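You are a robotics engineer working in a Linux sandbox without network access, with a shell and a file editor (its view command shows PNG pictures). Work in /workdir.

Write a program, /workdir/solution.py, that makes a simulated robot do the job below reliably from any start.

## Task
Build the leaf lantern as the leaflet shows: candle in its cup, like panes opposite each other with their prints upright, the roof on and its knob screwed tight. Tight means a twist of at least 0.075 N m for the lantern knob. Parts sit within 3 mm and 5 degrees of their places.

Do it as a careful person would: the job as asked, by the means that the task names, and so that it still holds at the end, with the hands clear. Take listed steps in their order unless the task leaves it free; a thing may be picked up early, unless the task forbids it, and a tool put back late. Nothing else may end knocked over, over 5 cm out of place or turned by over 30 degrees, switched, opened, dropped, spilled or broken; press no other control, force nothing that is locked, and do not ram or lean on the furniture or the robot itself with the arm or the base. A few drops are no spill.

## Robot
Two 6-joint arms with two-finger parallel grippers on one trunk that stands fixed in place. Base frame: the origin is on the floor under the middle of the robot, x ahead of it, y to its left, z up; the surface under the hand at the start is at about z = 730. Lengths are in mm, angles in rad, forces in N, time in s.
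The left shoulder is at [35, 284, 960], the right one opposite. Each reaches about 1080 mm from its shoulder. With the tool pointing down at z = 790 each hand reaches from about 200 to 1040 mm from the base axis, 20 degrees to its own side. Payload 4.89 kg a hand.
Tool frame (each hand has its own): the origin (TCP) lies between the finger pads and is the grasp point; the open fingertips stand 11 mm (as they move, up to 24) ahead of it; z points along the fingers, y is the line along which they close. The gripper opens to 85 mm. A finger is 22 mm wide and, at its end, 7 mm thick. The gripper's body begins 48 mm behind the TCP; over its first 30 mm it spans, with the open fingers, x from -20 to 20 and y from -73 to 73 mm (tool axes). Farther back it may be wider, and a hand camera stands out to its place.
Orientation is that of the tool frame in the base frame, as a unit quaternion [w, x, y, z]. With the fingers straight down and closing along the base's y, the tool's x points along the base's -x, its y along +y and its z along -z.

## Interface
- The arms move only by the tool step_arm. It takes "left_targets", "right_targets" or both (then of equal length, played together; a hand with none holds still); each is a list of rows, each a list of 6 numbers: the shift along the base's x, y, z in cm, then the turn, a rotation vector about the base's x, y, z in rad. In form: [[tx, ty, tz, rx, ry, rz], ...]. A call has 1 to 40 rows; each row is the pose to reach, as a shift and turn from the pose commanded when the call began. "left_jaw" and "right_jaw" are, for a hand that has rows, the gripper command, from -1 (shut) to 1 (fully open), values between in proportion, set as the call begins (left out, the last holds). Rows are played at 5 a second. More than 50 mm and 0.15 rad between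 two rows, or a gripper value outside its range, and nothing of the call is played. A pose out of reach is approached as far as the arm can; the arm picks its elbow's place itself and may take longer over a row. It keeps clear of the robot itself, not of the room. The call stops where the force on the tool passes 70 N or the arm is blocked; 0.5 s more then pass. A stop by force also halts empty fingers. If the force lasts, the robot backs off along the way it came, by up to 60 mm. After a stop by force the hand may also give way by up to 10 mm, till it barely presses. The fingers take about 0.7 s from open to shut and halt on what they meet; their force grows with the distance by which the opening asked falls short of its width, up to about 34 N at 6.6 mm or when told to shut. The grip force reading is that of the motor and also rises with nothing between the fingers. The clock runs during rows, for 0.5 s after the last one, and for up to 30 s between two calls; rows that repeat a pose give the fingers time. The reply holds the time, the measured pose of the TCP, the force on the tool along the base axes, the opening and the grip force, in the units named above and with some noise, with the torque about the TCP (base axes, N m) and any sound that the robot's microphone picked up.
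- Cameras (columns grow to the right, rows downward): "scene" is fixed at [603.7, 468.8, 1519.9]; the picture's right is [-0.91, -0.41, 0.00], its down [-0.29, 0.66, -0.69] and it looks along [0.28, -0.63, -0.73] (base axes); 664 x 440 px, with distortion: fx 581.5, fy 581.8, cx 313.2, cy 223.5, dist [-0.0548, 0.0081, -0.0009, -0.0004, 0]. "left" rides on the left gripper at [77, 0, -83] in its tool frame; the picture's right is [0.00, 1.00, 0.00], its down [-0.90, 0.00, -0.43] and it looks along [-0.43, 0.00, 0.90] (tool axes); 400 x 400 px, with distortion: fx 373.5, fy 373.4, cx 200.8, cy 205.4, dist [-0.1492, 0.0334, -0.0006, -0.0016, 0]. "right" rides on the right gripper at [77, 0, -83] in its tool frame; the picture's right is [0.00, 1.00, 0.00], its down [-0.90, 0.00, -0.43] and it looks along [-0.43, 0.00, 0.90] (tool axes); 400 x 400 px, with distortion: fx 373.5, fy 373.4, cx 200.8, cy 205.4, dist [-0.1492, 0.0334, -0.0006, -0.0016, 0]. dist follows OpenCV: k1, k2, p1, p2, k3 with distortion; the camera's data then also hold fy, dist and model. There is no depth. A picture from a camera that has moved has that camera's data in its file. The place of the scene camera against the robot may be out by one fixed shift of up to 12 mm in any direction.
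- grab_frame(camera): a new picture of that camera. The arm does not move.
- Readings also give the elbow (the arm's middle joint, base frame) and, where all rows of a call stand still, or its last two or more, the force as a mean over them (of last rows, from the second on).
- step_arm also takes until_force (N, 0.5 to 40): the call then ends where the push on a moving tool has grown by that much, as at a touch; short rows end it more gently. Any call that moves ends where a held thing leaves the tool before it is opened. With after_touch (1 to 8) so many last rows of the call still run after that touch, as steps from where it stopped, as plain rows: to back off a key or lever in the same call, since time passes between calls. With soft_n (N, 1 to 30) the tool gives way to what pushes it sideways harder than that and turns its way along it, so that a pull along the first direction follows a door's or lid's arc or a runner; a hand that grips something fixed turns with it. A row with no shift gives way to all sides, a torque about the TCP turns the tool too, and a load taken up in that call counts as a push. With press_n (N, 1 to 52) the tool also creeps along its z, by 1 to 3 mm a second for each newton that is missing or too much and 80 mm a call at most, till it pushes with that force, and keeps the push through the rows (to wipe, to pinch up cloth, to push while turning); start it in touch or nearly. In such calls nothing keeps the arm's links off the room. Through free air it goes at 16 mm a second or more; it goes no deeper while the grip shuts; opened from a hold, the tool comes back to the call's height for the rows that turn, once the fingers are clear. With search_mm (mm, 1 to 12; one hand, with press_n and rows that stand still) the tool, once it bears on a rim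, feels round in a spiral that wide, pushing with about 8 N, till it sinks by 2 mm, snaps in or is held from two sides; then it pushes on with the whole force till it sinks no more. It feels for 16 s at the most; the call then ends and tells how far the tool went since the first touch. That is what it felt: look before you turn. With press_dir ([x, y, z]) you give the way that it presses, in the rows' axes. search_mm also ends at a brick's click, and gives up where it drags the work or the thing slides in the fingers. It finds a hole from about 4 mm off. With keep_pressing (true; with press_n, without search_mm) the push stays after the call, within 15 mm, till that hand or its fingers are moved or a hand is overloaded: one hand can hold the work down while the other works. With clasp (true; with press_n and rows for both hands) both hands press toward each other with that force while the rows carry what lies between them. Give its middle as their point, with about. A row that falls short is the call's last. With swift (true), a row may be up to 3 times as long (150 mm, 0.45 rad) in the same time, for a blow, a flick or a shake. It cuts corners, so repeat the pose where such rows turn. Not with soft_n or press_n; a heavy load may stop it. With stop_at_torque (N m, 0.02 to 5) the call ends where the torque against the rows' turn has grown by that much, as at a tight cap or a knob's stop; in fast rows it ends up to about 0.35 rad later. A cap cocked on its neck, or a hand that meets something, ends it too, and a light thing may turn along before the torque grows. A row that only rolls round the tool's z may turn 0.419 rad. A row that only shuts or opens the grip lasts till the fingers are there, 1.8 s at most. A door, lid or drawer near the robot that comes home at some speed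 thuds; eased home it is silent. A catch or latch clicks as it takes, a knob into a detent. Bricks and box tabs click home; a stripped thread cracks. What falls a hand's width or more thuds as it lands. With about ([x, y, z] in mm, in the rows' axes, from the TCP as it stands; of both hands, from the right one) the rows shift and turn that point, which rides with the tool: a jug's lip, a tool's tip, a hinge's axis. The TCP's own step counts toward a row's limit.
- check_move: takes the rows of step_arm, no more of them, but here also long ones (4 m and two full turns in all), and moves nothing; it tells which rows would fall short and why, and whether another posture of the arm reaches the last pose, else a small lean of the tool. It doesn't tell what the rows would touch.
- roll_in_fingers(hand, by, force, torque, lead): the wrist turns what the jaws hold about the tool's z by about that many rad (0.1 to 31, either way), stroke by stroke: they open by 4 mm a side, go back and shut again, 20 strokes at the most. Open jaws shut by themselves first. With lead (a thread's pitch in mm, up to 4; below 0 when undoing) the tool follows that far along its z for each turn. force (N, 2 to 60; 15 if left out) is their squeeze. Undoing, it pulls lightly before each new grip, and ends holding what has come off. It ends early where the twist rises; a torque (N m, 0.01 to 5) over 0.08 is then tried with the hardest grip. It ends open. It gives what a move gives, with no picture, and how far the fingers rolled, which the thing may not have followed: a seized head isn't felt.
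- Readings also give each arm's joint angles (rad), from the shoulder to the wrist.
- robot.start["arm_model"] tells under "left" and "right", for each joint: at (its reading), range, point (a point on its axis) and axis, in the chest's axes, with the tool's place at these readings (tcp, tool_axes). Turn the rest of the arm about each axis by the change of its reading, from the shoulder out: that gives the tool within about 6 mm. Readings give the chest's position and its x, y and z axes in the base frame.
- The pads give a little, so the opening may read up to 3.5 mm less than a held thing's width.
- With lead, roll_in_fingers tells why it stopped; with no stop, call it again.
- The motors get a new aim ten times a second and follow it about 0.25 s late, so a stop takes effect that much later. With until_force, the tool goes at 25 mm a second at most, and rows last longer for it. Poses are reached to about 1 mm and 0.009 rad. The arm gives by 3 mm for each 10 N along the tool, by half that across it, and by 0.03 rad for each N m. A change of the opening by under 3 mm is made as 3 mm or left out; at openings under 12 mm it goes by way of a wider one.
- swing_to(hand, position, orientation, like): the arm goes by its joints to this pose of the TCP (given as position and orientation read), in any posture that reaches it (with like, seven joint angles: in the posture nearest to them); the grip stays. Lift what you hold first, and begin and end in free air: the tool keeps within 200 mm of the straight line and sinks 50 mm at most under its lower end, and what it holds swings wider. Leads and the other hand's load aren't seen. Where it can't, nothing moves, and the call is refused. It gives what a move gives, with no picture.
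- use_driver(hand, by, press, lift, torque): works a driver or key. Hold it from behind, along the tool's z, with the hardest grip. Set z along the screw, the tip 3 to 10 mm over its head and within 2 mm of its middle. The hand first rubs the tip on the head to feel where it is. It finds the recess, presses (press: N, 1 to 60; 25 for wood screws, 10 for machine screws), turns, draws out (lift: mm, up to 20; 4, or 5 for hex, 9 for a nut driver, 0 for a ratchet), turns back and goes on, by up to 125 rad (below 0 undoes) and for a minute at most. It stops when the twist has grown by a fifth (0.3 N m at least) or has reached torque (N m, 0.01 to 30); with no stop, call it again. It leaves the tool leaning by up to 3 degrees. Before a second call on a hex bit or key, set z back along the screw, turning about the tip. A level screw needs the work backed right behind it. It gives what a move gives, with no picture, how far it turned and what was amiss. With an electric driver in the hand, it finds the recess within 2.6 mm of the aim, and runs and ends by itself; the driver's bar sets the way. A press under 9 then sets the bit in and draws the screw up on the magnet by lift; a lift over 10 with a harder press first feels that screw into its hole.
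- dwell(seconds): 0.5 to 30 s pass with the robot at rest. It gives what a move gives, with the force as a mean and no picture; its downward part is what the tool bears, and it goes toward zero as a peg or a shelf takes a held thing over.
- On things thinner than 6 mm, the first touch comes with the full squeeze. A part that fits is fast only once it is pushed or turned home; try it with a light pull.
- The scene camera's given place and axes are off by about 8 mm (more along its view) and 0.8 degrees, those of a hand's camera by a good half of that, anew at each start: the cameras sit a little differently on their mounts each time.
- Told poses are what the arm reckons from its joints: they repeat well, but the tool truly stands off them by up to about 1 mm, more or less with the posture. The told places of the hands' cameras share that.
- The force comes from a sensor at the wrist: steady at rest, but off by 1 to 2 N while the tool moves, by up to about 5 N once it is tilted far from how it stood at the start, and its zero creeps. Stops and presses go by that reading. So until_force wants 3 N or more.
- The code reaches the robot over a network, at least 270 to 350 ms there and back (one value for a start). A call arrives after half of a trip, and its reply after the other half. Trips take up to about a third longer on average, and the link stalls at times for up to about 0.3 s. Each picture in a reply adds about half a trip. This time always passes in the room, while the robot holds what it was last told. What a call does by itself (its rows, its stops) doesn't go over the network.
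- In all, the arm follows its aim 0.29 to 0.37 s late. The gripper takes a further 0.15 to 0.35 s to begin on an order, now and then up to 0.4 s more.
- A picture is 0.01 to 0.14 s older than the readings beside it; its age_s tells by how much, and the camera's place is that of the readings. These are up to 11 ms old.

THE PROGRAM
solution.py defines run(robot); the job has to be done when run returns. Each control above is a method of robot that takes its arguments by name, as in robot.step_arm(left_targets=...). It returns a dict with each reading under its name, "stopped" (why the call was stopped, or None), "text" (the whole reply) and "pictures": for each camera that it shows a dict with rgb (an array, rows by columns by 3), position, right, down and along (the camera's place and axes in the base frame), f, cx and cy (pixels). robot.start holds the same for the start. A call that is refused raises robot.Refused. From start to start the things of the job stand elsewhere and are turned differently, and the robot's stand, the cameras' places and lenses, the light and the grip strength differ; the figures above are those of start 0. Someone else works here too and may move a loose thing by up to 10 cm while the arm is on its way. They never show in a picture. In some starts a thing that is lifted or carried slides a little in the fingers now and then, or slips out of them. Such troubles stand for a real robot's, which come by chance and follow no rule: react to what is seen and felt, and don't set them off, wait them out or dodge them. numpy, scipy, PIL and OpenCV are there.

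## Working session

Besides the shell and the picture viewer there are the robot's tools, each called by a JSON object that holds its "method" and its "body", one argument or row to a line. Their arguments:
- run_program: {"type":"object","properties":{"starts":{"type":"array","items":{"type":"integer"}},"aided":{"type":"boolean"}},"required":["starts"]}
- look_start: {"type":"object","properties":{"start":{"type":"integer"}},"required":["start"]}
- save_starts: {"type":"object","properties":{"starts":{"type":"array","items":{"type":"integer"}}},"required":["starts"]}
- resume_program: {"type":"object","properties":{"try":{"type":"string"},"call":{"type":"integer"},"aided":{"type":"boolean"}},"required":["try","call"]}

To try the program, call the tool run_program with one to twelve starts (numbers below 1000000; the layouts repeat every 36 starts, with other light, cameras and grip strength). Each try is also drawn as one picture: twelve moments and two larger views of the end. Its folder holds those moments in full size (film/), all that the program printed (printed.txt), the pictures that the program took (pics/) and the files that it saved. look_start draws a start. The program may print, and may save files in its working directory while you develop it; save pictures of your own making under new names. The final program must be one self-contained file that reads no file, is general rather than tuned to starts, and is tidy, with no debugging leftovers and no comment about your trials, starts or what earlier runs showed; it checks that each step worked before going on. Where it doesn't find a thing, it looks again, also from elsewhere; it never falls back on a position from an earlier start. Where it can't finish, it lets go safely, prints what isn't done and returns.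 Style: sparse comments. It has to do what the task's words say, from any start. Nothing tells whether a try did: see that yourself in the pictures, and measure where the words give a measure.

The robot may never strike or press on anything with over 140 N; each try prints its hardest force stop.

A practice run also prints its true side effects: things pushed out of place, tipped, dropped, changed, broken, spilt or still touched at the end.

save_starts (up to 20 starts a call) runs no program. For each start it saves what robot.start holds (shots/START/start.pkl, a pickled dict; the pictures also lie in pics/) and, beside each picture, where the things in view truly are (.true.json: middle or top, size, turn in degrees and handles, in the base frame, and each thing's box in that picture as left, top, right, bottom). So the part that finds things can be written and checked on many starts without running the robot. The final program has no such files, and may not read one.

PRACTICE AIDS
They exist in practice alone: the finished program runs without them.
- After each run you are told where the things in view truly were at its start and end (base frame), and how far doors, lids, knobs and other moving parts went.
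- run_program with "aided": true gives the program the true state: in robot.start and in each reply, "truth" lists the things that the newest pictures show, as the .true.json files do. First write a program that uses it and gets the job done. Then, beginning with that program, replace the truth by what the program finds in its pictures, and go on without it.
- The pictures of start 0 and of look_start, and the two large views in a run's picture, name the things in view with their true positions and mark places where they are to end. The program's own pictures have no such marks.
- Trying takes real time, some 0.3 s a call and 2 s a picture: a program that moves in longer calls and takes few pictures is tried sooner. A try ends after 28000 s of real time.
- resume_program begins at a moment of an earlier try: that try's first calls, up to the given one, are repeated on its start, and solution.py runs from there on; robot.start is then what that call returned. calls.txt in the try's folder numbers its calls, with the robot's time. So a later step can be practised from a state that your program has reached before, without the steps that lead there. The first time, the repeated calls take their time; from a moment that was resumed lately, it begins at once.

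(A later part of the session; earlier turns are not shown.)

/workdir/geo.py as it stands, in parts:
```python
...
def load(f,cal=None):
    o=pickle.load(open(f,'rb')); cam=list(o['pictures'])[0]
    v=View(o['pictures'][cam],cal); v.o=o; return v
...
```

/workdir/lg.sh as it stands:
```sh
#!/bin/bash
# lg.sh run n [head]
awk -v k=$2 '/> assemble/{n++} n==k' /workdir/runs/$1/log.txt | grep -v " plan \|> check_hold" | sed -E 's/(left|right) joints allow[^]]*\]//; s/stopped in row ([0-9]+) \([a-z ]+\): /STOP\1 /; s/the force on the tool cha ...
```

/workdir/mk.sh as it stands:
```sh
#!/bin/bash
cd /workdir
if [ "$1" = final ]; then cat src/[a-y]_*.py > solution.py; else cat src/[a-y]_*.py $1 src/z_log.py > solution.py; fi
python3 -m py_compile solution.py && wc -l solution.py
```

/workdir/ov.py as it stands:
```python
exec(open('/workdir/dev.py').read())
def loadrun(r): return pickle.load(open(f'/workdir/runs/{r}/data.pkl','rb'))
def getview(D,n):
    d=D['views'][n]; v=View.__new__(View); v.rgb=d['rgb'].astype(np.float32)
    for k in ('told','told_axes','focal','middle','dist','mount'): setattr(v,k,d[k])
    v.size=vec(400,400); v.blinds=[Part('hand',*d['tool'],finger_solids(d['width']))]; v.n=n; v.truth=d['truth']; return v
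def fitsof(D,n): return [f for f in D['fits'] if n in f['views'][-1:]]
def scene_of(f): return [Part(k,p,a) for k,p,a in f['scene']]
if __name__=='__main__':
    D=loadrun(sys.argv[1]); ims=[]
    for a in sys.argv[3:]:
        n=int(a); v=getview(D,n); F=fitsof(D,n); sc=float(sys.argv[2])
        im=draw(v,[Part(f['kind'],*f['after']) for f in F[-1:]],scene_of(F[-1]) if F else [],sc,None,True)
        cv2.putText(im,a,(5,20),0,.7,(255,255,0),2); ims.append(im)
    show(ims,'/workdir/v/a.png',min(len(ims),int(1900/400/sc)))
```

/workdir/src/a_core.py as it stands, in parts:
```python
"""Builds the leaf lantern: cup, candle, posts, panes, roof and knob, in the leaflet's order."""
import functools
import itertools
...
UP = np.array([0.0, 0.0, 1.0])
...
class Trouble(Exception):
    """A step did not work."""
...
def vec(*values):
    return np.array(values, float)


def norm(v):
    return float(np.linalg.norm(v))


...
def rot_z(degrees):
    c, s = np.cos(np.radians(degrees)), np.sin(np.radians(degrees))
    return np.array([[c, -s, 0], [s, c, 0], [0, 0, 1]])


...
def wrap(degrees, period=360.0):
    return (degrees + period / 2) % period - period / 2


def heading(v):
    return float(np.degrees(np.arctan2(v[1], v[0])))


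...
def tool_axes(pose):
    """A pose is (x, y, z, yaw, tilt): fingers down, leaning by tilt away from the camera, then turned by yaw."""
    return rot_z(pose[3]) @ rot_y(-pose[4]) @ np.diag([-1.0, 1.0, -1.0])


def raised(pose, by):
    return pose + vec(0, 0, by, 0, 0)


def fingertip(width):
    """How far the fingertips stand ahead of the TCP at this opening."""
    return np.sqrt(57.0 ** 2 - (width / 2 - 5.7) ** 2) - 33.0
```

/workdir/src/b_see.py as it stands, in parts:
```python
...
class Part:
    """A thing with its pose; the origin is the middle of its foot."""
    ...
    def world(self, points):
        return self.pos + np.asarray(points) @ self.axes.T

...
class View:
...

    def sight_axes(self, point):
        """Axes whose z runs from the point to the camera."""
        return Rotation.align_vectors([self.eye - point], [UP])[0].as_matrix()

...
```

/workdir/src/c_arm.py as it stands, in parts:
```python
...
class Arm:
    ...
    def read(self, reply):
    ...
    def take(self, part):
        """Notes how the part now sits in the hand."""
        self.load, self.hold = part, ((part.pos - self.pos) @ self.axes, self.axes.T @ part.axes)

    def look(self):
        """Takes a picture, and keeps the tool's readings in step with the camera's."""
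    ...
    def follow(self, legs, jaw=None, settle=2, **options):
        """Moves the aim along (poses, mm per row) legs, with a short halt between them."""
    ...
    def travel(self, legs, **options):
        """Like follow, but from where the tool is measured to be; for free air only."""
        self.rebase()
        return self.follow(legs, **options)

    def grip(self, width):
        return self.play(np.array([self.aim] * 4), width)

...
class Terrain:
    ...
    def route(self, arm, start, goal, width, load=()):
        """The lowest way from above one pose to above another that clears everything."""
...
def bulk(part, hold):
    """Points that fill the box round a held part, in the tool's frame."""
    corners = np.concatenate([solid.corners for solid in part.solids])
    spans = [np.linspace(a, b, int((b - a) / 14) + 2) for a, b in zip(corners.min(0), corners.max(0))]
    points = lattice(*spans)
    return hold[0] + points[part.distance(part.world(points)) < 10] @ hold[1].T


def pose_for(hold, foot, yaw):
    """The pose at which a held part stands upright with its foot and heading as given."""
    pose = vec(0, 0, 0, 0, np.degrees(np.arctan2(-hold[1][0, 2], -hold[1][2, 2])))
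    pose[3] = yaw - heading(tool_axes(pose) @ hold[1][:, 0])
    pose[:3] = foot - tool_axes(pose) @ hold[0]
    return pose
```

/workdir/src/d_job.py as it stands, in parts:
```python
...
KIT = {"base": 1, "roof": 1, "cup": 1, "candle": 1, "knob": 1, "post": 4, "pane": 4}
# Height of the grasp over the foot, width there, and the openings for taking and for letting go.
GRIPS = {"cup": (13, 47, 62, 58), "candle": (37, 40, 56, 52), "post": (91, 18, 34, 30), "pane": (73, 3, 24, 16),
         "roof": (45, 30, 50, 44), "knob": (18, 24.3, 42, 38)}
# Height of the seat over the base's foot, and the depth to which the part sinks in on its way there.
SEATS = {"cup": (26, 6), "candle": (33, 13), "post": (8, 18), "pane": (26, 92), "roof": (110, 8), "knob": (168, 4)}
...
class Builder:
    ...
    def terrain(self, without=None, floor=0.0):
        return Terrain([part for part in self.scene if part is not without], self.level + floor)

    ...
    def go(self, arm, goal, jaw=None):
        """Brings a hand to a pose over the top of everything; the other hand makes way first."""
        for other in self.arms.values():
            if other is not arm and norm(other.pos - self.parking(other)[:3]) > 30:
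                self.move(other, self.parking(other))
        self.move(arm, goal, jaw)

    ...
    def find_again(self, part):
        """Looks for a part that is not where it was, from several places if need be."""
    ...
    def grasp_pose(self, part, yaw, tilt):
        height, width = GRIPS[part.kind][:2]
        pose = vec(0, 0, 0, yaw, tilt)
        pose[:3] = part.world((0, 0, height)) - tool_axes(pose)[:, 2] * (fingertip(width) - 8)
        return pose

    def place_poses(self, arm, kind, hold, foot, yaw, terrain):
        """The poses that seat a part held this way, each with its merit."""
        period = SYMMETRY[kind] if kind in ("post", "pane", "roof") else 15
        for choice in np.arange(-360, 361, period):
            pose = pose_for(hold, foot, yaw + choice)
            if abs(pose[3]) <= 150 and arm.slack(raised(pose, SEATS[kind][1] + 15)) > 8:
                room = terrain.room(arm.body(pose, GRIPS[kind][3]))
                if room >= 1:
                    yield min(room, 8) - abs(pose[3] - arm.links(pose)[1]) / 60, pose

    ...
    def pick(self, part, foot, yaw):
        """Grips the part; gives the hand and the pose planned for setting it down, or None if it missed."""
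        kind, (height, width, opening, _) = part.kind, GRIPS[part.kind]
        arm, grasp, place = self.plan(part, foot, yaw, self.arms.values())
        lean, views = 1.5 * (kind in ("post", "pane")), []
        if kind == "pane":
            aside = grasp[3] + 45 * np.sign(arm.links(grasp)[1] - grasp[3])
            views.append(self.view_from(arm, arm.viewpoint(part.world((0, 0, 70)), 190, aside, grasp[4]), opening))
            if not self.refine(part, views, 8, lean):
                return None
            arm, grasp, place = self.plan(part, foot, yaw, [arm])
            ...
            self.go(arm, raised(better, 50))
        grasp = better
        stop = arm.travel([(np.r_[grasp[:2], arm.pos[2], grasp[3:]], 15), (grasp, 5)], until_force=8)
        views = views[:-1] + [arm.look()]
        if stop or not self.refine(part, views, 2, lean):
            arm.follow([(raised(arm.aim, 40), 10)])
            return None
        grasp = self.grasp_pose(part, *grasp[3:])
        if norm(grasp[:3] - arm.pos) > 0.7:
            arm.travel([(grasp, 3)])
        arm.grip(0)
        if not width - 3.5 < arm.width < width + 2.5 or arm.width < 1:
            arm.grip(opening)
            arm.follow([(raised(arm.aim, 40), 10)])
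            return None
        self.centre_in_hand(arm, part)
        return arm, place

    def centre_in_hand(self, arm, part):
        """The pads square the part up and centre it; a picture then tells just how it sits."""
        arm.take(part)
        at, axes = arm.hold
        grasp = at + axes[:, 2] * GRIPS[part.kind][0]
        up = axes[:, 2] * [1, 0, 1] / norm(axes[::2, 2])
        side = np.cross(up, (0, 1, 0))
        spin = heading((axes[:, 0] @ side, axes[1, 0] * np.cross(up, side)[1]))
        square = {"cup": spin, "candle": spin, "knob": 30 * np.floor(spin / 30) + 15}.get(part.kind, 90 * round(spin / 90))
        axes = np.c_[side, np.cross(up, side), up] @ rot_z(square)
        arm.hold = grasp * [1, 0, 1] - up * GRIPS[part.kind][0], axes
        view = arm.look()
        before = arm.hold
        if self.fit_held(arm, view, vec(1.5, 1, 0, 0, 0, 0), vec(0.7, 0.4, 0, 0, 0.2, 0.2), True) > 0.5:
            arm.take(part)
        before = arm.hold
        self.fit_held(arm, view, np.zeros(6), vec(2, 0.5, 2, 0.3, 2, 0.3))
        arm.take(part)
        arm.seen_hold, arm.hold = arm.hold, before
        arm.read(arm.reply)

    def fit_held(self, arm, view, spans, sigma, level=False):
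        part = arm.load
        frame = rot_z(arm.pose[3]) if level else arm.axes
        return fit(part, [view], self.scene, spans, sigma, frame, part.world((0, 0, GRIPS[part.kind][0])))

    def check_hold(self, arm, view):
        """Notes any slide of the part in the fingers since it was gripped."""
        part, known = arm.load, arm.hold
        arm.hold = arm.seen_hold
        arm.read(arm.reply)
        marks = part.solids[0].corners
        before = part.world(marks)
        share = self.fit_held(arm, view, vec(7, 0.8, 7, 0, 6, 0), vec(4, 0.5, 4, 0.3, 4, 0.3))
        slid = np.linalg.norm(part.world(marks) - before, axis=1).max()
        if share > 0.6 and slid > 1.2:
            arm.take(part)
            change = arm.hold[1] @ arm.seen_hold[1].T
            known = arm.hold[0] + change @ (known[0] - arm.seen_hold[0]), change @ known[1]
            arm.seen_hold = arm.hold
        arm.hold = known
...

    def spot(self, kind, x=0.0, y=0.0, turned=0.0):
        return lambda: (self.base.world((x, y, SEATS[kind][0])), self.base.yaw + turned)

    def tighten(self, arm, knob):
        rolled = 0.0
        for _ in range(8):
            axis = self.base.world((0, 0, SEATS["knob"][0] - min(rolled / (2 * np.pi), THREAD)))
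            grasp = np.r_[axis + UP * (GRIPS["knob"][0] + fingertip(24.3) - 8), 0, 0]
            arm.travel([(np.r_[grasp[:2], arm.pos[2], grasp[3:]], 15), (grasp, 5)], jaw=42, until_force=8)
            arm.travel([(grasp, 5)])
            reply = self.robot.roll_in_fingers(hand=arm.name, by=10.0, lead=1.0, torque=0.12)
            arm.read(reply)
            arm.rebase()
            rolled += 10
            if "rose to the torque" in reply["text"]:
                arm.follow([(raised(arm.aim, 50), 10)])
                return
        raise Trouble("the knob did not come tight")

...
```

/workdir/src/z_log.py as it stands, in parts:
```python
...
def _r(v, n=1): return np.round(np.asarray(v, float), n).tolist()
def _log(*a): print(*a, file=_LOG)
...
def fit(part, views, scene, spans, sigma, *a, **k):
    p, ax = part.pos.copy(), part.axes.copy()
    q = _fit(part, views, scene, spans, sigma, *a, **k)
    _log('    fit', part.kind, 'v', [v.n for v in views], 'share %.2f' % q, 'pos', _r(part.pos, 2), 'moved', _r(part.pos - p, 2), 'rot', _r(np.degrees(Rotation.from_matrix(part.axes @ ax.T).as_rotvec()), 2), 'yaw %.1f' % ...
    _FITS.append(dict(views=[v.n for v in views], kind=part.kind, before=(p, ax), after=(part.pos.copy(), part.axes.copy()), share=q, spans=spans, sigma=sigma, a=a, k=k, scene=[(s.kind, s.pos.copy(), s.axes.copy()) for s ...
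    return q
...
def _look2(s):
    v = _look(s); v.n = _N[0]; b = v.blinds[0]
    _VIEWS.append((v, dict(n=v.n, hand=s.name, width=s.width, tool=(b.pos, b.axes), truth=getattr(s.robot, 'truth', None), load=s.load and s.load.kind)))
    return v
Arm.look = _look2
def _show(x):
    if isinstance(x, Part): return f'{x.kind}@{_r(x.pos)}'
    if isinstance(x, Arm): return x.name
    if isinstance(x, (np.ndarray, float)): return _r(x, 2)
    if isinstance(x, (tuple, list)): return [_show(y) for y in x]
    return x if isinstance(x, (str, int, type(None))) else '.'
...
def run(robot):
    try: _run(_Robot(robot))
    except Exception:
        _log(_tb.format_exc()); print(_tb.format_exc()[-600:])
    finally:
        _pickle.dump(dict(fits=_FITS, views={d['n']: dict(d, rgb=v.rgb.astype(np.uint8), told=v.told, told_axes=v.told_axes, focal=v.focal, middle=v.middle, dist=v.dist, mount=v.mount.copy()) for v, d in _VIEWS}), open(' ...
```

View /workdir/v/a.png

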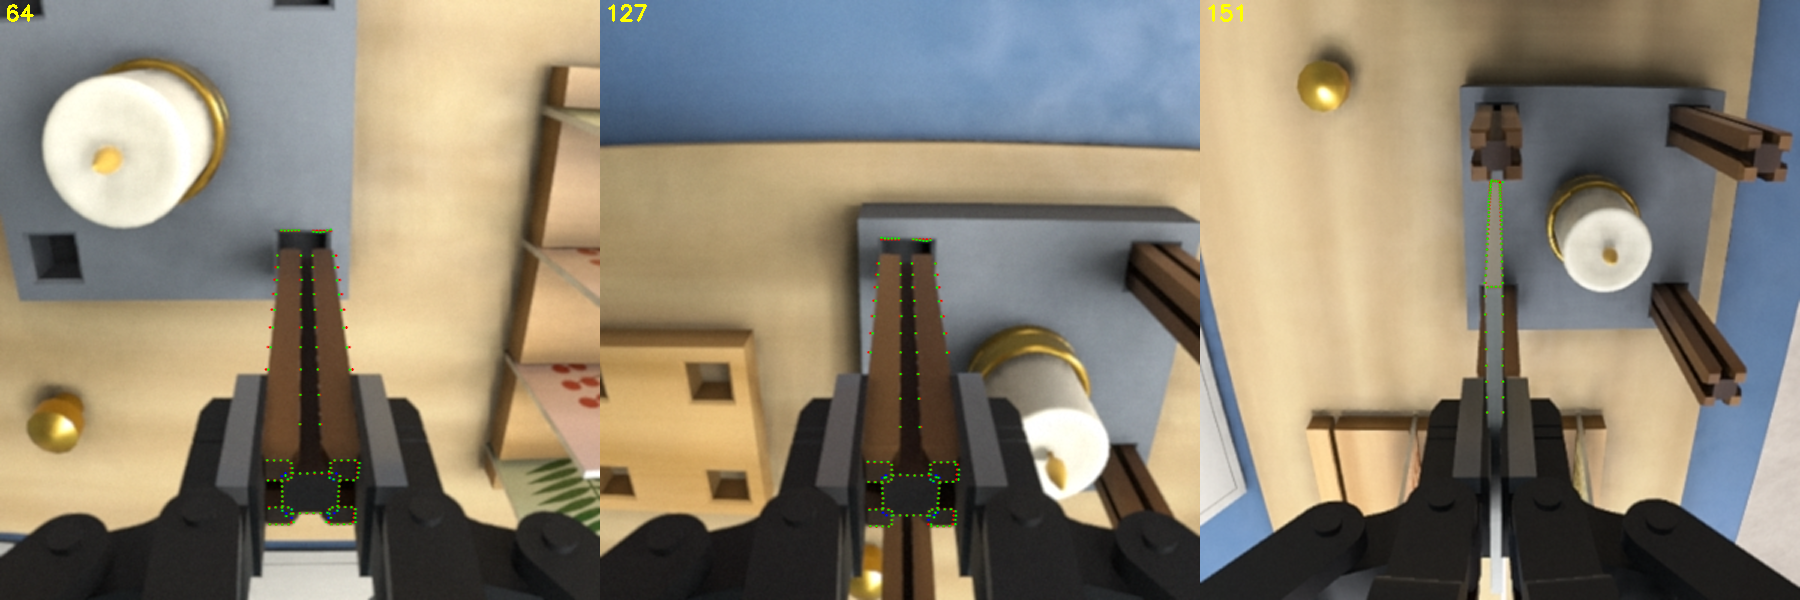

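```bash
cd /workdir && python3 - <<'E'
import re
p='src/d_job.py'; s=open(p).read()
a=s.index("    def centre_in_hand(self"); b=s.index("    def spot(self")
new='''    def centre_in_hand(self, arm, part):
        """The pads square the part up and centre it; a picture then tells just how it sits."""
        arm.take(part)
        at, axes = arm.hold
        grasp = at + axes[:, 2] * GRIPS[part.kind][0]
        up = axes[:, 2] * [1, 0, 1] / norm(axes[::2, 2])
        side = np.cross(up, (0, 1, 0))
        spin = heading((axes[:, 0] @ side, axes[1, 0] * np.cross(up, side)[1]))
        square = {"cup": spin, "candle": spin, "knob": 30 * np.floor(spin / 30) + 15}.get(part.kind, 90 * round(spin / 90))
        axes = np.c_[side, np.cross(up, side), up] @ rot_z(square)
        arm.hold = grasp * [1, 0, 1] - up * GRIPS[part.kind][0], axes
        if self.fit_held(arm, [arm.look()], vec(1.5, 1, 0, 0, 0, 0), vec(0.7, 0.4, 0, 0, 0.2, 0.2)) > 0.5:
            arm.take(part)
        arm.read(arm.reply)

    def fit_held(self, arm, views, spans, sigma):
        part = arm.load
        return fit(part, views, self.scene, spans, sigma, rot_z(arm.pose[3]), part.world((0, 0, GRIPS[part.kind][0])))

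    def check_hold(self, arm, goal):
        """Moves on to the goal and notes any slide in the fingers, from pictures against two backgrounds."""
        part, first = arm.load, arm.look()
        arm.follow([(goal, 6)])
        second = arm.look()
        corners = np.concatenate([solid.corners for solid in part.solids])
        before = part.world(corners)
        share = self.fit_held(arm, [first.as_if_from(second), second], vec(0, 0, 9, 0, 9, 0), vec(0.15, 0.3, 4, 0.1, 4, 0.1))
        slid = np.linalg.norm(part.world(corners) - before, axis=1).max()
        if share > 0.6 and slid > 1.5:
            arm.take(part)
        arm.read(arm.reply)
        return share, slid

    def holding(self, arm):
        return arm.width > max(GRIPS[arm.load.kind][1] - 4.5, 1.0)

    def carry(self, arm, goal):
        part = arm.load
        path = self.terrain(part, 45).route(arm, arm.pose, goal, arm.width, bulk(part, arm.hold))
        clear = np.r_[path[0, :2], min(arm.pos[2] + 24, path[0, 2]), path[0, 3:]]
        stop = arm.follow([(clear, 8), (path[0], 20), (path, 25), (goal, 12)])
        if stop and self.holding(arm) and norm(arm.pos - goal[:3]) > 10:
            raise Trouble(f"the {part.kind} was held up on its way")
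        return self.holding(arm)

    def seat_pose(self, arm, foot, yaw, near):
        pose = pose_for(arm.hold, foot, yaw)
        pose[3] = near + wrap(pose[3] - near)
        return pose

    def way_in(self, kind, seat, foot):
        """The legs from just over the rim down into the seat. A pane goes in corner first, so that the posts guide it."""
        depth = SEATS[kind][1]
        if kind == "pane":
            along = rot_z(seat[3])[:, 0]
            steps = (5, 2.2, 7), (-3.5, 2.2, 7), (-6.5, -1.5, 7), (-15, -0.8, 7), (-22, 0, 0)
            way = [tipped(seat, foot - 42.2 * along, tilt) + np.r_[shift * along + (depth + rise) * UP, 0, 0]
                   for rise, shift, tilt in steps]
        else:
            way = [raised(seat, depth + 5), raised(seat, max(depth - 7, 0))]
        return way[0], [(way[1:], 1.3), (raised(seat, min(way[-1][2] - seat[2], 6)), 5), (raised(seat, -6), 1.3)]

    def insert(self, arm, foot, yaw):
        """Lowers the held part into its seat, trying a little to each side where it bears on a rim."""
        kind = arm.load.kind
        depth = SEATS[kind][1]
        step = 1.0 if kind == "knob" else 2.0
        ring = [rot_z(angle)[:, 0] * radius for radius in (step, 2 * step) for angle in (0, 180, 90, 270, 45, 225, 135, 315)]
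        for offset in [np.zeros(3)] * 2 + ring:
            aim = foot + rot_z(arm.pose[3]) @ offset
            self.check_hold(arm, raised(self.seat_pose(arm, aim, yaw, arm.pose[3]), depth + 12))
            seat = self.seat_pose(arm, aim, yaw, arm.pose[3])
            start, legs = self.way_in(kind, seat, aim)
            arm.follow([(start, 4)] + legs, until_force=3.5)
            if not self.holding(arm):
                return False
            if arm.pos[2] - seat[2] < min(depth / 2, 12):
                return True
            arm.follow([(np.r_[arm.aim[:2], seat[2] + depth + 30, arm.aim[3:]], 8)])
        raise Trouble(f"the {kind} does not go in")

    def let_go(self, arm):
        """Opens, draws the hand up, and gives a picture from either end of that way."""
        part, arm.load = arm.load, None
        arm.grip(GRIPS[part.kind][3])
        view = arm.look()
        arm.follow([(raised(arm.aim, 55), 10)])
        return [view, arm.look()]

    def verify(self, part, views, foot, yaw):
        """Measures a part that has been set down; tells whether it stands in its place."""
        part.pos, part.axes = foot.copy(), rot_z(yaw)
        swing = {"knob": 15}.get(part.kind, 0)
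        share = fit(part, views, self.scene, vec(3, 3, 0, 0, 0, swing), vec(2, 2, 2, 2, 2, 2 + swing))
        return share > 0.55 and norm(part.pos - foot) < 2.5 and part.axes[2, 2] > np.cos(np.radians(4))

    def assemble(self, part, where):
        """Takes the part to its place; where() gives the foot and the heading for it."""
        for _ in range(6):
            picked = self.pick(part, *where())
            if not picked:
                self.find_again(part)
                continue
            arm, place = picked
            foot, yaw = where()
            planned = place[3] + part.yaw - arm.pose[3]
            yaw = planned + wrap(yaw - planned, 90) * (part.kind in ("post", "pane", "roof"))
            hover = raised(self.seat_pose(arm, foot, yaw, place[3]), SEATS[part.kind][1] + 30)
            if self.carry(arm, hover) and self.insert(arm, foot, yaw):
                self.verify(part, self.let_go(arm), foot, yaw)
                self.placed.append(part)
                return arm
            arm.load = None
            part.pos[2] = self.level
            part.axes = rot_z(part.yaw)
            self.find_again(part)
        raise Trouble(f"the {part.kind} could not be placed")

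'''
s=s[:a]+new+s[b:]
s=s.replace("pose[:3] = part.world((0, 0, height)) - tool_axes","pose[:3] = part.pos + height * UP - tool_axes")
s=s.replace("SEATS[kind][1] + 15)) > 8","SEATS[kind][1] + 30)) > 8")
s=s.replace("""        if norm(grasp[:3] - arm.pos) > 0.7:
            arm.travel([(grasp, 3)])""","""        if norm(grasp[:3] - arm.pos) > 1.2:
            arm.follow([(grasp, 3)])""")
open(p,'w').write(s)
p='src/a_core.py'; s=open(p).read()
s=s.replace('''def fingertip(''','''def tipped(pose, pivot, by):
    new = pose + vec(0, 0, 0, 0, by)
    new[:3] = pivot + tool_axes(new) @ tool_axes(pose).T @ (pose[:3] - pivot)
    return new


def fingertip(''').replace("import functools","import copy\nimport functools")
open(p,'w').write(s)
p='src/b_see.py'; s=open(p).read()
s=s.replace('''    def sight_axes(''','''    def as_if_from(self, other):
        """This picture with the other's camera: a held part looks the same from both."""
        view = copy.copy(self)
        view.told, view.told_axes, view.blinds = other.told, other.told_axes, other.blinds
        return view

    def sight_axes(''')
open(p,'w').write(s)
p='src/z_log.py'; s=open(p).read()
s=s.replace("""    _VIEWS.append((v,""","""    T = getattr(s.robot, 'truth', None)
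    if s.load and T:
        h = max(q.corners[:, 2].max() for q in s.load.solids); c = s.load.world((0, 0, h / 2))
        t = min([t for t in T if s.load.kind in t['name']] or T, key=lambda t: norm(t['centre'] - c))
        _log('    TRUE', t['name'], 'off', _r((t['centre'] - c) @ rot_z(s.pose[3])), 'tilt', t['tilt'], 'mine %.1f' % np.degrees(np.arccos(min(s.load.axes[2, 2], 1))), 'yaw %.1f' % wrap(t['yaw'] - s.load.yaw, 90))
    _VIEWS.append((v,""")
s=s.replace("def _show(x):","""_play = Arm.play
def _play2(s, poses, *a, **k):
    o = _play(s, poses, *a, **k)
    if not o: _log('    err', _r(s.pose - s.aim, 2))
    return o
Arm.play = _play2
def _show(x):""")
s=s.replace("if isinstance(x, (np.ndarray, float))","if isinstance(x, (bool, np.bool_)): return bool(x)\n    if isinstance(x, (np.ndarray, float))")
s=s.replace("_log(_tb.format_exc()); print(_tb.format_exc()[-600:])","_log(_tb.format_exc()); print(_tb.format_exc()[-400:])")
open(p,'w').write(s)
E
./mk.sh
```

```text
1119 solution.py
```

{"method": "run_program", "body": {
  "starts": [1,3],
  "aided": true
}}

```text
start 1: the program ran to its end; ended at 719 s after 248 calls; force stops 0; side effects: none; picture: runs/016_start1/film.png
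truly, at the start (base frame, mm): lantern cup middle [877.0, 3.0, 751.0], turned -90.0 degrees; battery candle middle [877.0, -75.0, 772.0], turned -90.0 degrees; grooved post middle [752.0, -210.0, 796.0], turned -90.0 degrees; grooved post middle [752.0, -270.0, 796.0], turned -90.0 degrees; grooved post middle [812.0, -210.0, 796.0], turned -90.0 degrees; grooved post middle [812.0, -270.0, 796.0], turned -90.0 degrees; fern pane middle [738.0, 110.0, 785.0], turned -90.0 degrees; fern pane middle [902.0, 110.0, 785.0], turned -90.0 degrees; berry pane middle [790.0, 110.0, 785.0], turned -90.0 degrees; berry pane middle [846.0, 110.0, 785.0], turned -90.0 degrees; lantern roof middle [852.0, -390.0, 772.0], turned -90.0 degrees; lantern knob middle [877.0, -143.0, 755.0], turned -90.0 degrees; slate lantern base middle [742.0, -75.0, 757.0], turned -90.0 degrees
truly, at the end (base frame, mm): lantern cup middle [743.0, -75.0, 777.0], turned -90.0 degrees; battery candle middle [743.0, -74.0, 805.0], turned -90.0 degrees; grooved post middle [790.0, -27.0, 804.0], turned -89.0 degrees; grooved post middle [790.0, -123.0, 804.0], turned -90.0 degrees; grooved post middle [694.0, -27.0, 804.0], turned -90.0 degrees; grooved post middle [694.0, -123.0, 804.0], turned -90.0 degrees; fern pane middle [694.0, -75.0, 811.0], turned -90.0 degrees; fern pane middle [791.0, -75.0, 811.0], turned -90.0 degrees; berry pane middle [741.0, -123.0, 811.0], turned 0.0 degrees; berry pane middle [742.0, -27.0, 811.0], turned 0.0 degrees; lantern roof middle [742.0, -75.0, 882.0], turned -90.0 degrees; lantern knob middle [742.0, -75.0, 917.0], turned -98.0 degrees; bud posy middle [752.0, 608.0, 806.0], turned -90.0 degrees; heather posy middle [752.0, 663.0, 806.0], turned -90.0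 degrees

start 3: the program ran to its end; ended at 714 s after 249 calls; force stops 0; side effects: none; picture: runs/016_start3/film.png
truly, at the start (base frame, mm): lantern cup middle [877.0, 103.0, 751.0], turned -90.0 degrees; battery candle middle [877.0, 25.0, 772.0], turned -90.0 degrees; grooved post middle [752.0, -110.0, 796.0], turned -90.0 degrees; grooved post middle [752.0, -170.0, 796.0], turned -90.0 degrees; grooved post middle [812.0, -110.0, 796.0], turned -90.0 degrees; grooved post middle [812.0, -170.0, 796.0], turned -90.0 degrees; fern pane middle [738.0, 210.0, 785.0], turned -90.0 degrees; fern pane middle [902.0, 210.0, 785.0], turned -90.0 degrees; berry pane middle [790.0, 210.0, 785.0], turned -90.0 degrees; berry pane middle [846.0, 210.0, 785.0], turned -90.0 degrees; lantern roof middle [852.0, -290.0, 772.0], turned -90.0 degrees; lantern knob middle [877.0, -43.0, 755.0], turned -90.0 degrees; slate lantern base middle [742.0, 25.0, 757.0], turned -90.0 degrees; lantern board middle [812.0, 25.0, 744.0], turned -90.0 degrees
truly, at the end (base frame, mm): lantern cup middle [742.0, 25.0, 777.0], turned -90.0 degrees; battery candle middle [743.0, 25.0, 805.0], turned -90.0 degrees; grooved post middle [790.0, -23.0, 804.0], turned -89.0 degrees; grooved post middle [790.0, 73.0, 804.0], turned -90.0 degrees; grooved post middle [694.0, -23.0, 804.0], turned -90.0 degrees; grooved post middle [694.0, 73.0, 804.0], turned -90.0 degrees; fern pane middle [694.0, 26.0, 811.0], turned -90.0 degrees; fern pane middle [790.0, 25.0, 811.0], turned -90.0 degrees; berry pane middle [743.0, -23.0, 811.0], turned 0.0 degrees; berry pane middle [742.0, 74.0, 811.0], turned 0.0 degrees; lantern roof middle [742.0, 25.0, 882.0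], turned -90.0 degrees; lantern knob middle [742.0, 25.0, 917.0], turned -87.0 degrees
```

```bash
cd /workdir && cat > st.py <<'E'
#!/usr/bin/env python3
# one line per event worth noting, for each run
import sys,re,glob
for r in sorted(sum([glob.glob(f'/workdir/runs/{a}*') for a in sys.argv[1:]],[])):
    L=open(r+'/log.txt').read().splitlines(); out=[]; kind=''; n=0; lastcall=''; holds=0
    for i,l in enumerate(L):
        if l.startswith('  #') and ' pic ' not in l: lastcall=l
        if l.startswith('> assemble'): n+=1; kind=f"{n}:"+re.search(r"'(\w+)@",l).group(1)
        if l.startswith('> insert'): holds=0
        if l.startswith('> check_hold'):
            holds+=1
        if l.startswith('< insert') and holds>1: out.append(f'{kind} tries{holds}')
        if 'left the tool' in l: out.append(f'{kind} SLIP '+re.sub(r' F .*?(stopped in row \d+).*',r' \1',l.strip())[:90])
        if l.startswith('< check_hold'):
            sh,sl=eval(l[13:])[:2] if l[13]=='[' else (1,0)
            if sl>1.5 or sh<0.7: out.append(f'{kind} hold {sh} {sl}')
        if 'TRUE' in l:
            o=eval(re.search(r'off (\[.*?\])',l).group(1)); t=float(re.search(r'tilt (\S+)',l).group(1)); m=float(re.search(r'mine (\S+)',l).group(1))
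            if max(map(abs,o[:2]))>1.7 or abs(o[2])>2.9 or abs(t-m)>1.4: out.append(f'{kind} {L[i-1].split()[0]} '+l.strip()[5:])
        if l.startswith('> find_again') or l.startswith('> recover'): out.append(f'{kind} {lastcall.split()[0]} again -> '+next((m[12:] for m in L[i:] if m.startswith('> pick') or m.startswith('> verify')),'')[:34])
        if l.startswith('< verify') and 'False' in l: out.append(f'{kind} VERIFY '+L[i-1].strip()[:150])
        if 'Traceback' in l: out.append('CRASH '+L[-2])
    pr=[l for l in open(r+'/printed.txt').read().splitlines() if l.strip()]
    print(r.split('/')[-1], f'steps {n}', lastcall.split()[:2], pr[-2:] or '')
    for o in out[:14]: print('    ',o)
E
chmod +x st.py; ./st.py 016; grep -h "< check_hold" runs/016_*/log.txt | cut -c14- | tr '\n' ' '; echo; grep -h -B1 "< verify" runs/016_*/log.txt | grep fit | sed -E 's/v \[[^]]*\]//; s/pos \[[^]]*\]//' | cut -c8-120; ./lg.sh 016_start1 12 100 260 | grep -v "err\|fit\|TRUE" | tail -22
```

```text
016_start1 steps 12 ['#248', 't718'] 
     8:pane hold 1.0 1.75
     12:knob #215 again -> b@[929.8, -201.9, 740.8]', [742.04
016_start3 steps 12 ['#249', 't714'] 
     1:cup hold 0.94 1.54
     8:pane hold 0.93 1.89
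     9:pane #172 berry pane off [-1.3, 0.3, -14.5] tilt 1 mine 0.1 yaw 0.0
     9:pane #174 berry pane off [-1.1, 0.3, -14.4] tilt 1 mine 0.1 yaw 0.0
     9:pane hold 0.83 7.31
     9:pane #177 berry pane off [1.1, -0.2, -8.5] tilt 8 mine 7.2 yaw 0.1
     9:pane #179 berry pane off [0.7, -1.0, -9.0] tilt 1 mine 0.3 yaw 0.0
     9:pane hold 0.89 7.53
     9:pane tries2
[0.94, 1.13] [0.97, 0.22] [0.94, 0.25] [0.94, 0.6] [0.96, 1.15] [0.96, 1.13] [1.0, 1.33] [1.0, 1.75] [1.0, 0.48] [1.0, 0.48] [0.81, 1.24] [0.85, 0.19] [0.94, 1.54] [0.97, 0.51] [0.93, 0.81] [0.96, 0.73] [0.94, 0.97] [0.95, 0.58] [0.92, 1.4] [0.93, 1.89] [0.83, 7.31] [0.89, 7.53] [0.97, 1.18] [0.82, 1.06] [0.96, 0.92] 
 cup  share 0.88  moved [0.13, 0.12, -0.12] rot [-2.01, 1.89, -0.6] yaw -0.8 lean [1.9, 2.0]
 candle  share 0.94  moved [0.19, 0.08, -0.39] rot [-1.13, 2.09, 0.27] yaw 0.1 lean [2.1, 1.1]
 post  share 0.85  moved [-0.66, 0.19, -0.15] rot [-0.05, 0.15, 0.09] yaw -0.0 lean [0.1, 0.0]
 post  share 0.84  moved [-0.29, 0.15, -0.49] rot [-0.07, 0.2, -0.01] yaw -0.1 lean [0.2, 0.1]
 post  share 0.87  moved [0.33, -0.09, -0.08] rot [-0.1, -0.13, 0.01] yaw -0.1 lean [-0.1, 0.1]
 post  share 0.89  moved [0.39, 0.15, -0.11] rot [-0.08, -0.09, -0.13] yaw -0.2 lean [-0.1, 0.1]
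 pane  share 1.00  moved [-0.14, -0.0, 0.98] rot [0.01, -0.18, 0.26] yaw 90.2 lean [-0.2, -0.0]
 pane  share 1.00  moved [0.01, 0.0, 1.1] rot [-0.15, 0.03, 0.21] yaw 90.1 lean [0.0, 0.2]
 pane  share 1.00  moved [0.0, -0.05, 1.52] rot [0.04, 0.0, -0.13] yaw 179.8 lean [0.0, -0.0]
 pane  share 1.00  moved [-0.0, -0.1, 0.95] rot [0.12, -0.09, 0.16] yaw -179.9 lean [-0.1, -0.1]
 roof  share 0.83  moved [0.78, 0.01, 0.41] rot [0.05, -0.34, 0.11] yaw 0.0 lean [-0.3, -0.0]
 knob  share 0.92  moved [0.41, -0.11, -0.32] rot [-0.06, 1.15, 4.32] yaw 19.2 lean [1.1, 0.1]
 cup  share 0.93  moved [0.04, -0.52, -0.26] rot [1.13, 0.93, -0.11] yaw -0.2 lean [0.9, -1.1]
 candle  share 0.98  moved [0.45, -0.43, 0.05] rot [-0.1, 0.37, -0.16] yaw -0.6 lean [0.4, 0.1]
 post  share 0.85  moved [0.43, -0.15, -0.17] rot [0.12, -0.18, 0.01] yaw -0.1 lean [-0.2, -0.1]
 post  share 0.86  moved [0.29, 0.02, -0.17] rot [0.09, -0.09, -0.12] yaw -0.2 lean [-0.1, -0.1]
 post  share 0.87  moved [-0.45, -0.14, 0.64] rot [0.18, 0.06, -0.02] yaw -0.1 lean [0.1, -0.2]
 post  share 0.89  moved [0.49, -0.2, -0.44] rot [0.06, -0.14, -0.12] yaw -0.2 lean [-0.1, -0.1]
 pane  share 0.94  moved [0.26, 0.18, 1.01] rot [-0.53, -0.01, 0.21] yaw 90.1 lean [-0.0, 0.5]
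 pane  share 0.92  moved [0.96, 0.53, 2.0] rot [-0.66, -0.37, 0.1] yaw 90.0 lean [-0.4, 0.7]
 pane  share 0.91  moved [-0.79, -0.1, 0.8] rot [0.23, 0.13, 0.42] yaw -179.7 lean [0.1, -0.2]
 pane  share 1.00  moved [-0.06, 0.24, 1.51] rot [0.31, -0.29, 0.04] yaw 179.9 lean [-0.3, -0.3]
 roof  share 0.81  moved [0.33, 0.3, 0.71] rot [0.16, -0.37, 0.01] yaw -0.1 lean [-0.4, -0.2]
 knob  share 0.91  moved [0.46, -0.65, 0.9] rot [-0.43, -0.67, 0.46] yaw 0.4 lean [-0.7, 0.4]
  #232 t525 r n8  [741.2, -76.4, 998.4] F [0.2, 0.5, -0.8] T [-0.07, 0.04, -0.02] w 37.6 
  #233 pic right
> verify ['knob@[742.0, -75.3, 908.9]', ['.', '.'], [742.04, -75.33, 908.79], 14.91]
< verify True
< assemble right
> tighten ['right', 'knob@[742.5, -75.4, 908.5]']
  #234 t530 r n16 {'until_force': 8, 'right_jaw': -0.01} [742.2, -76.0, 942.7] F [0.1, 0.6, -0.1] T [-0.06, -0.02, 0.0] w 41.5 
  #235 t532 r n3  [742.3, -76.0, 942.8] F [0.2, 0.5, -0.2] T [-0.08, 0.07, 0.0] w 41.5 
  #236 t574 r n0 {'hand': 'right', 'by': 10.0, 'lead': 1.0, 'torque': 0.12} [741.9, -76.2, 941.8] F [0.2, 0.6, -0.4] T [-0.11, 0.0, 0.01] w 37.6 fingers rolled: 10.001 | strokes: 5
  #237 t577 r n9 {'until_force': 8, 'right_jaw': -0.01} [742.8, -75.8, 941.3] F [0.6, 0.6, -0.4] T [-0.06, 0.11, 0.01] w 41.5 
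  #238 t578 r n3  [741.1, -76.6, 940.4] F [0.4, 0.7, -0.5] T [-0.13, 0.1, 0.01] w 41.5 
  #239 t620 r n0 {'hand': 'right', 'by': 10.0, 'lead': 1.0, 'torque': 0.12} [742.6, -76.5, 939.8] F [0.3, 0.4, -0.7] T [-0.08, 0.03, -0.03] w 37.6 fingers rolled: 10.001 | strokes: 5
  #240 t623 r n9 {'until_force': 8, 'right_jaw': -0.01} [742.0, -76.3, 938.8] F [-0.0, 0.8, -0.4] T [-0.12, -0.06, 0.01] w 41.5 
  #241 t624 r n3  [742.1, -76.1, 939.9] F [-0.2, 0.8, -0.6] T [-0.15, -0.04, 0.0] w 41.5 
  #242 t667 r n0 {'hand': 'right', 'by': 10.0, 'lead': 1.0, 'torque': 0.12} [742.2, -76.4, 939.5] F [0.5, 0.8, -0.4] T [-0.14, 0.0, 0.0] w 37.9 fingers rolled: 10.001 | strokes: 5
  #243 t670 r n9 {'until_force': 8, 'right_jaw': -0.01} [742.1, -76.1, 937.4] F [0.4, 0.5, -0.5] T [-0.04, 0.02, 0.01] w 42.0 
  #244 t671 r n3  [742.1, -76.0, 937.5] F [0.2, 0.5, -0.6] T [-0.08, 0.04, 0.0] w 42.0 
  #245 t710 r n0 {'hand': 'right', 'by': 10.0, 'lead': 1.0, 'torque': 0.12} [743.3, -76.5, 937.1] F [0.2, 0.3, -0.4] T [-0.09, -0.03, 0.02] w 37.6 fingers rolled: 7.714 | strokes: 5 | stopped: the twist at the wrist rose to the torque asked for
  #246 t713 r n8  [743.3, -76.5, 987.7] F [-0.0, 0.8, -0.6] T [-0.09, 0.03, -0.01] w 37.6 
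< tighten None
  #247 t717 r n15  [519.7, -430.5, 1049.3] F [-0.2, 0.7, -0.2] T [-0.11, 0.03, 0.02] w 37.6 
  #248 t718 l n4  [519.9, 430.4, 1050.4] F [-0.2, 1.0, -0.1] T [-0.12, -0.02, -0.01] w 16.1 
```

View /workdir/runs/016_start1/film.png

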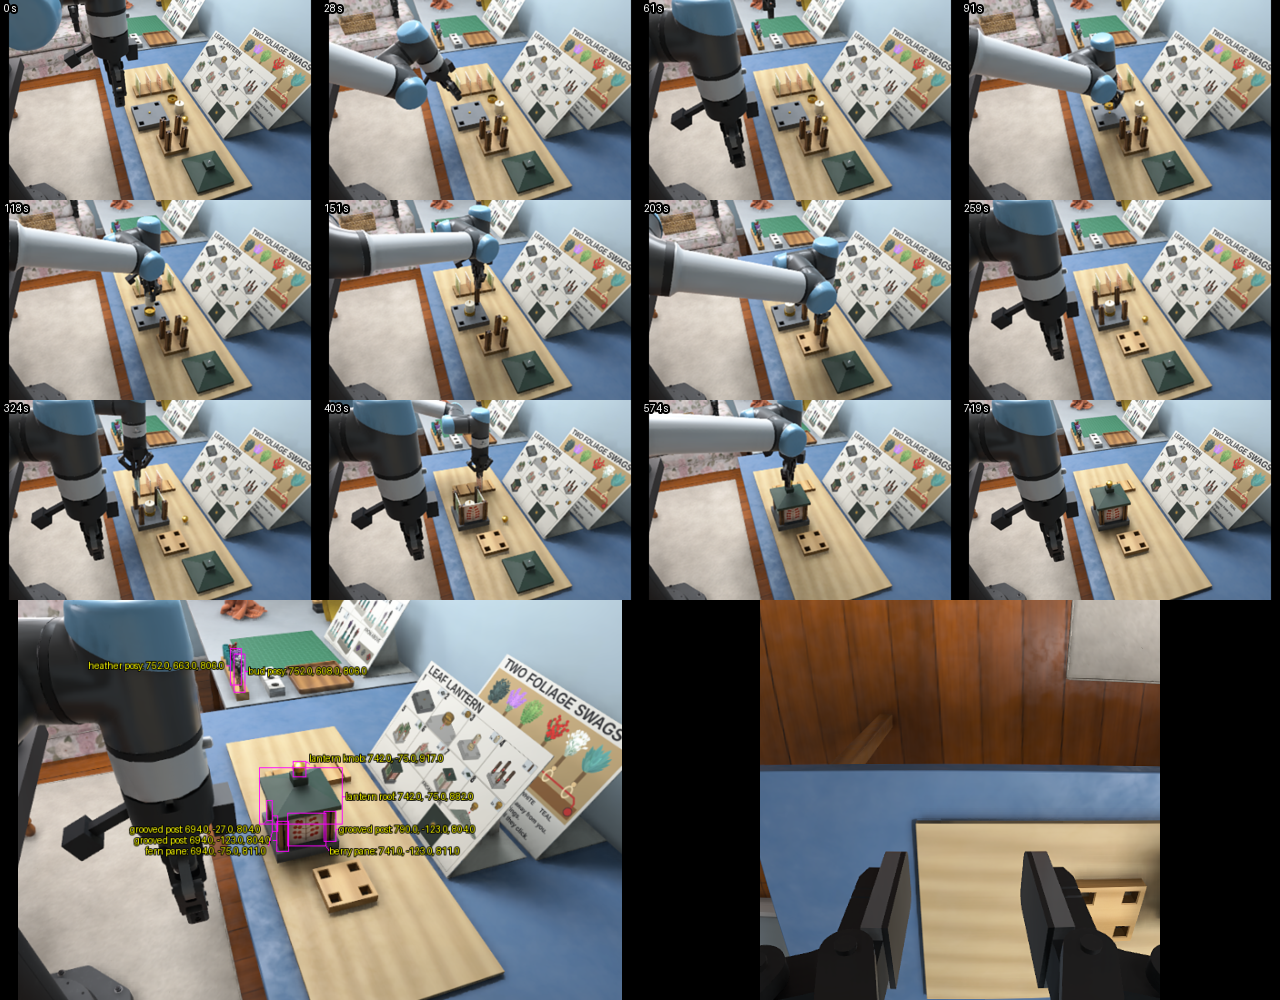

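```bash
cd /workdir && python3 - <<'E'
p='src/d_job.py'; s=open(p).read()
a=s.index("# Height of the grasp"); b=s.index("# Height of the seat")
s=s[:a]+'''# Heights of the fingertips and of the grip's middle over the foot, width there, openings for taking and letting go.
Grip = collections.namedtuple("Grip", "tip middle width take release")
GRIPS = {"cup": Grip(3.5, 12, 47, 62, 58), "candle": Grip(20, 33, 40, 56, 52), "post": Grip(74, 92, 18, 34, 30),
         "pane": Grip(52, 70, 3, 22, 14), "roof": Grip(36.5, 45, 30, 50, 44), "knob": Grip(5, 17, 24.3, 42, 38)}
'''+s[b:]
s=s.replace('''        height, width = GRIPS[part.kind][:2]
        pose = vec(0, 0, 0, yaw, tilt)
        pose[:3] = part.pos + height * UP - tool_axes(pose)[:, 2] * (fingertip(width) - 8)
''','''        grip, pose = GRIPS[part.kind], vec(0, 0, 0, yaw, tilt)
        beyond = (grip.middle - grip.tip - 11 * abs(np.sin(np.radians(tilt)))) / np.cos(np.radians(tilt))
        pose[:3] = part.pos + grip.middle * UP - tool_axes(pose)[:, 2] * (fingertip(grip.width) - beyond)
''')
s=s.replace('kind, (height, width, opening, _) = part.kind, GRIPS[part.kind]','kind, (_, _, width, opening, _) = part.kind, GRIPS[part.kind]')
s=s.replace('''UP * (GRIPS["knob"][0] + fingertip(24.3) - 8)''','UP * (10 + fingertip(24.3))')
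import re
s=re.sub(r'(GRIPS\[[\w.]+\])\[(\d)\]',lambda m:m.group(1)+'.'+['middle','width','take','release'][int(m.group(2))],s)
s=s.replace('''vec(0, 0, 9, 0, 9, 0), vec(0.15, 0.3, 4, 0.1, 4, 0.1))
        slid = np.linalg.norm(part.world(corners) - before, axis=1).max()''','''vec(0, 0, 24, 0, 14, 0), vec(0.3, 0.3, 10, 0.1, 6, 0.1))
        slid = np.linalg.norm((part.world(corners) - before) * (1, 1, 0.6), axis=1).max()''')
open(p,'w').write(s)
p='src/a_core.py'; s=open(p).read()
s=s.replace("import copy","import collections\nimport copy")
open(p,'w').write(s)
E
grep -n "GRIPS" src/d_job.py | cut -c1-150 | head -30; cat /tmp/p1.py | head -30; cat > /tmp/h2.py <<'E'
exec(open('/workdir/ov.py').read().split("if __name__")[0])
for r in ('016_start1','016_start3'):
    D=loadrun(r); out=[]
    for f in D['fits']:
        if f['spans'][4]==9:
            v2=getview(D,f['views'][1]); v1=getview(D,f['views'][0]).as_if_from(v2)
            p=Part(f['kind'],*f['before']); t=time.time()
            q=fit(p,[v1,v2],scene_of(f),vec(0,0,24,0,14,0),vec(0.3,0.3,10,0.1,6,0.1),*f['a'])
            print(f['kind'],f['views'],'%.2f'%q,(p.pos-f['before'][0])@f['a'][0],np.degrees(Rotation.from_matrix(p.axes@f['before'][1].T).as_rotvec())@f['a'][0],'%.1fs'%(time.time()-t))
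E
python3 /tmp/h2.py
```

```text
8:GRIPS = {"cup": Grip(3.5, 12, 47, 62, 58), "candle": Grip(20, 33, 40, 56, 52), "post": Grip(74, 92, 18, 34, 30),
184:        grip, pose = GRIPS[part.kind], vec(0, 0, 0, yaw, tilt)
195:                room = terrain.room(arm.body(pose, GRIPS[kind].release))
208:                room = terrain.room(arm.body(grasp, GRIPS[kind].take))
217:                path = high.route(arm, grasp, place, GRIPS[kind].width, bulk(part, hold))
226:        kind, (_, _, width, opening, _) = part.kind, GRIPS[part.kind]
262:        grasp = at + axes[:, 2] * GRIPS[part.kind].middle
268:        arm.hold = grasp * [1, 0, 1] - up * GRIPS[part.kind].middle, axes
275:        return fit(part, views, self.scene, spans, sigma, rot_z(arm.pose[3]), part.world((0, 0, GRIPS[part.kind].middle)))
292:        return arm.width > max(GRIPS[arm.load.kind].width - 4.5, 1.0)
342:        arm.grip(GRIPS[part.kind].release)
exec(open('/workdir/dev.py').read())
class Rb: start=pickle.load(open('/workdir/shots/3/start.pkl','rb'))
for bx,by in ((742,25),(792,75),(792,-75),(742,-75)):
    b=Builder(Rb); K=kit(vec(bx,by,741)); b.scene=list(K.values()); b.base=K['base']; print(bx,by)
    seq=[('cup',b.spot('cup')),('candle',b.spot('candle'))]+[(f'post{i}',b.spot('post',48*x,48*y)) for i,(x,y) in enumerate(((1, 1), (1, -1), (-1, 1), (-1, -1)))]+[(f'pane{i}',b.spot('pane',48*x,48*y,90*abs(x))) for i,(x,y) in zip((0,3,1,2),((1, 0), (-1, 0), (0, -1), (0, 1)))]+[('roof',b.spot('roof')),('knob',b.spot('knob'))]
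    for n,w in seq:
        t=time.time(); p=K[n]; f,y=w()
        try:
            a,g,pl=b.plan(p,f,y,b.arms.values()); T=b.terrain(p)
            print(' ',n,a.name,g.round(),pl.round(),'slack',round(a.slack(g)),'room',T.room(a.body(g,GRIPS[p.kind][2])),T.room(a.body(pl,GRIPS[p.kind][3])),round(time.time()-t,2))
        except Trouble as e: print(n,e)
        p.pos,p.axes=f,rot_z(y)
cup [37, 39] 0.94 [-0.89  0.07  0.65] [-0.01  2.02  0.  ] 0.1s
candle [52, 54] 0.97 [-0.11 -0.13 -0.01] [ 0.    0.37 -0.  ] 0.1s
post [67, 69] 0.93 [ 0.32  0.04 -0.31] [ 0.03 -0.02 -0.  ] 0.1s
post [82, 84] 0.94 [ 0.49  0.41 -0.15] [ 0.12 -0.19  0.  ] 0.1s
post [97, 99] 0.96 [1.11 0.14 0.18] [ 0.02 -0.6  -0.01] 0.1s
post [113, 115] 0.96 [ 1.11 -0.07  0.11] [-0.11 -0.58  0.01] 0.1s
pane [131, 133] 1.00 [-0.39 -0.07  1.19] [-0.03  0.26  0.04] 0.1s
pane [149, 151] 1.00 [-0.35  0.    1.62] [-0.03  0.24  0.02] 0.1s
pane [167, 169] 1.00 [-0.11  0.31  0.51] [ 0.03  0.01 -0.02] 0.1s
pane [185, 187] 1.00 [-0.33  0.29  0.24] [ 0.03  0.2  -0.02] 0.1s
roof [202, 204] 0.85 [-0.26  0.02  1.03] [-0.05 -0.23  0.03] 0.2s
knob [226, 228] 0.87 [ 0.06  0.16 -0.01] [-0.    0.26  0.  ] 0.0s
cup [42, 44] 0.92 [-0.67 -0.19  0.83] [-0.01  1.84  0.  ] 0.0s
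candle [57, 59] 0.97 [-0.39  0.04 -0.14] [-0.01  0.65 -0.  ] 0.1s
post [73, 75] 0.93 [0.79 0.13 0.07] [ 0.02 -0.46 -0.01] 0.1s
post [88, 90] 0.96 [ 0.57 -0.15  0.37] [-0.08 -0.39 -0.  ] 0.1s
post [103, 105] 0.95 [ 0.9  -0.22  0.2 ] [-0.15 -0.51 -0.  ] 0.1s
post [118, 120] 0.95 [ 0.5  -0.13  0.19] [-0.09 -0.35  0.02] 0.1s
pane [136, 138] 0.91 [-0.68 -0.1   1.23] [-0.01  0.43  0.01] 0.1s
pane [154, 156] 0.93 [-0.34 -0.01  1.97] [-0.02  0.18 -0.  ] 0.1s
pane [172, 174] 0.84 [ -3.16   0.54 -15.93] [ 0.17  2.49 -0.01] 0.1s
pane [177, 179] 0.89 [ 1.28 -0.2  -6.56] [-0.09 -1.06 -0.04] 0.1s
pane [195, 197] 0.97 [-0.42  0.18  1.14] [-0.02  0.25 -0.11] 0.1s
roof [212, 214] 0.83 [0.03 0.17 0.81] [ 0.02 -0.23 -0.03] 0.2s
knob [227, 229] 0.96 [-0.71  0.01  0.49] [-0.    1.73  0.  ] 0.0s
```

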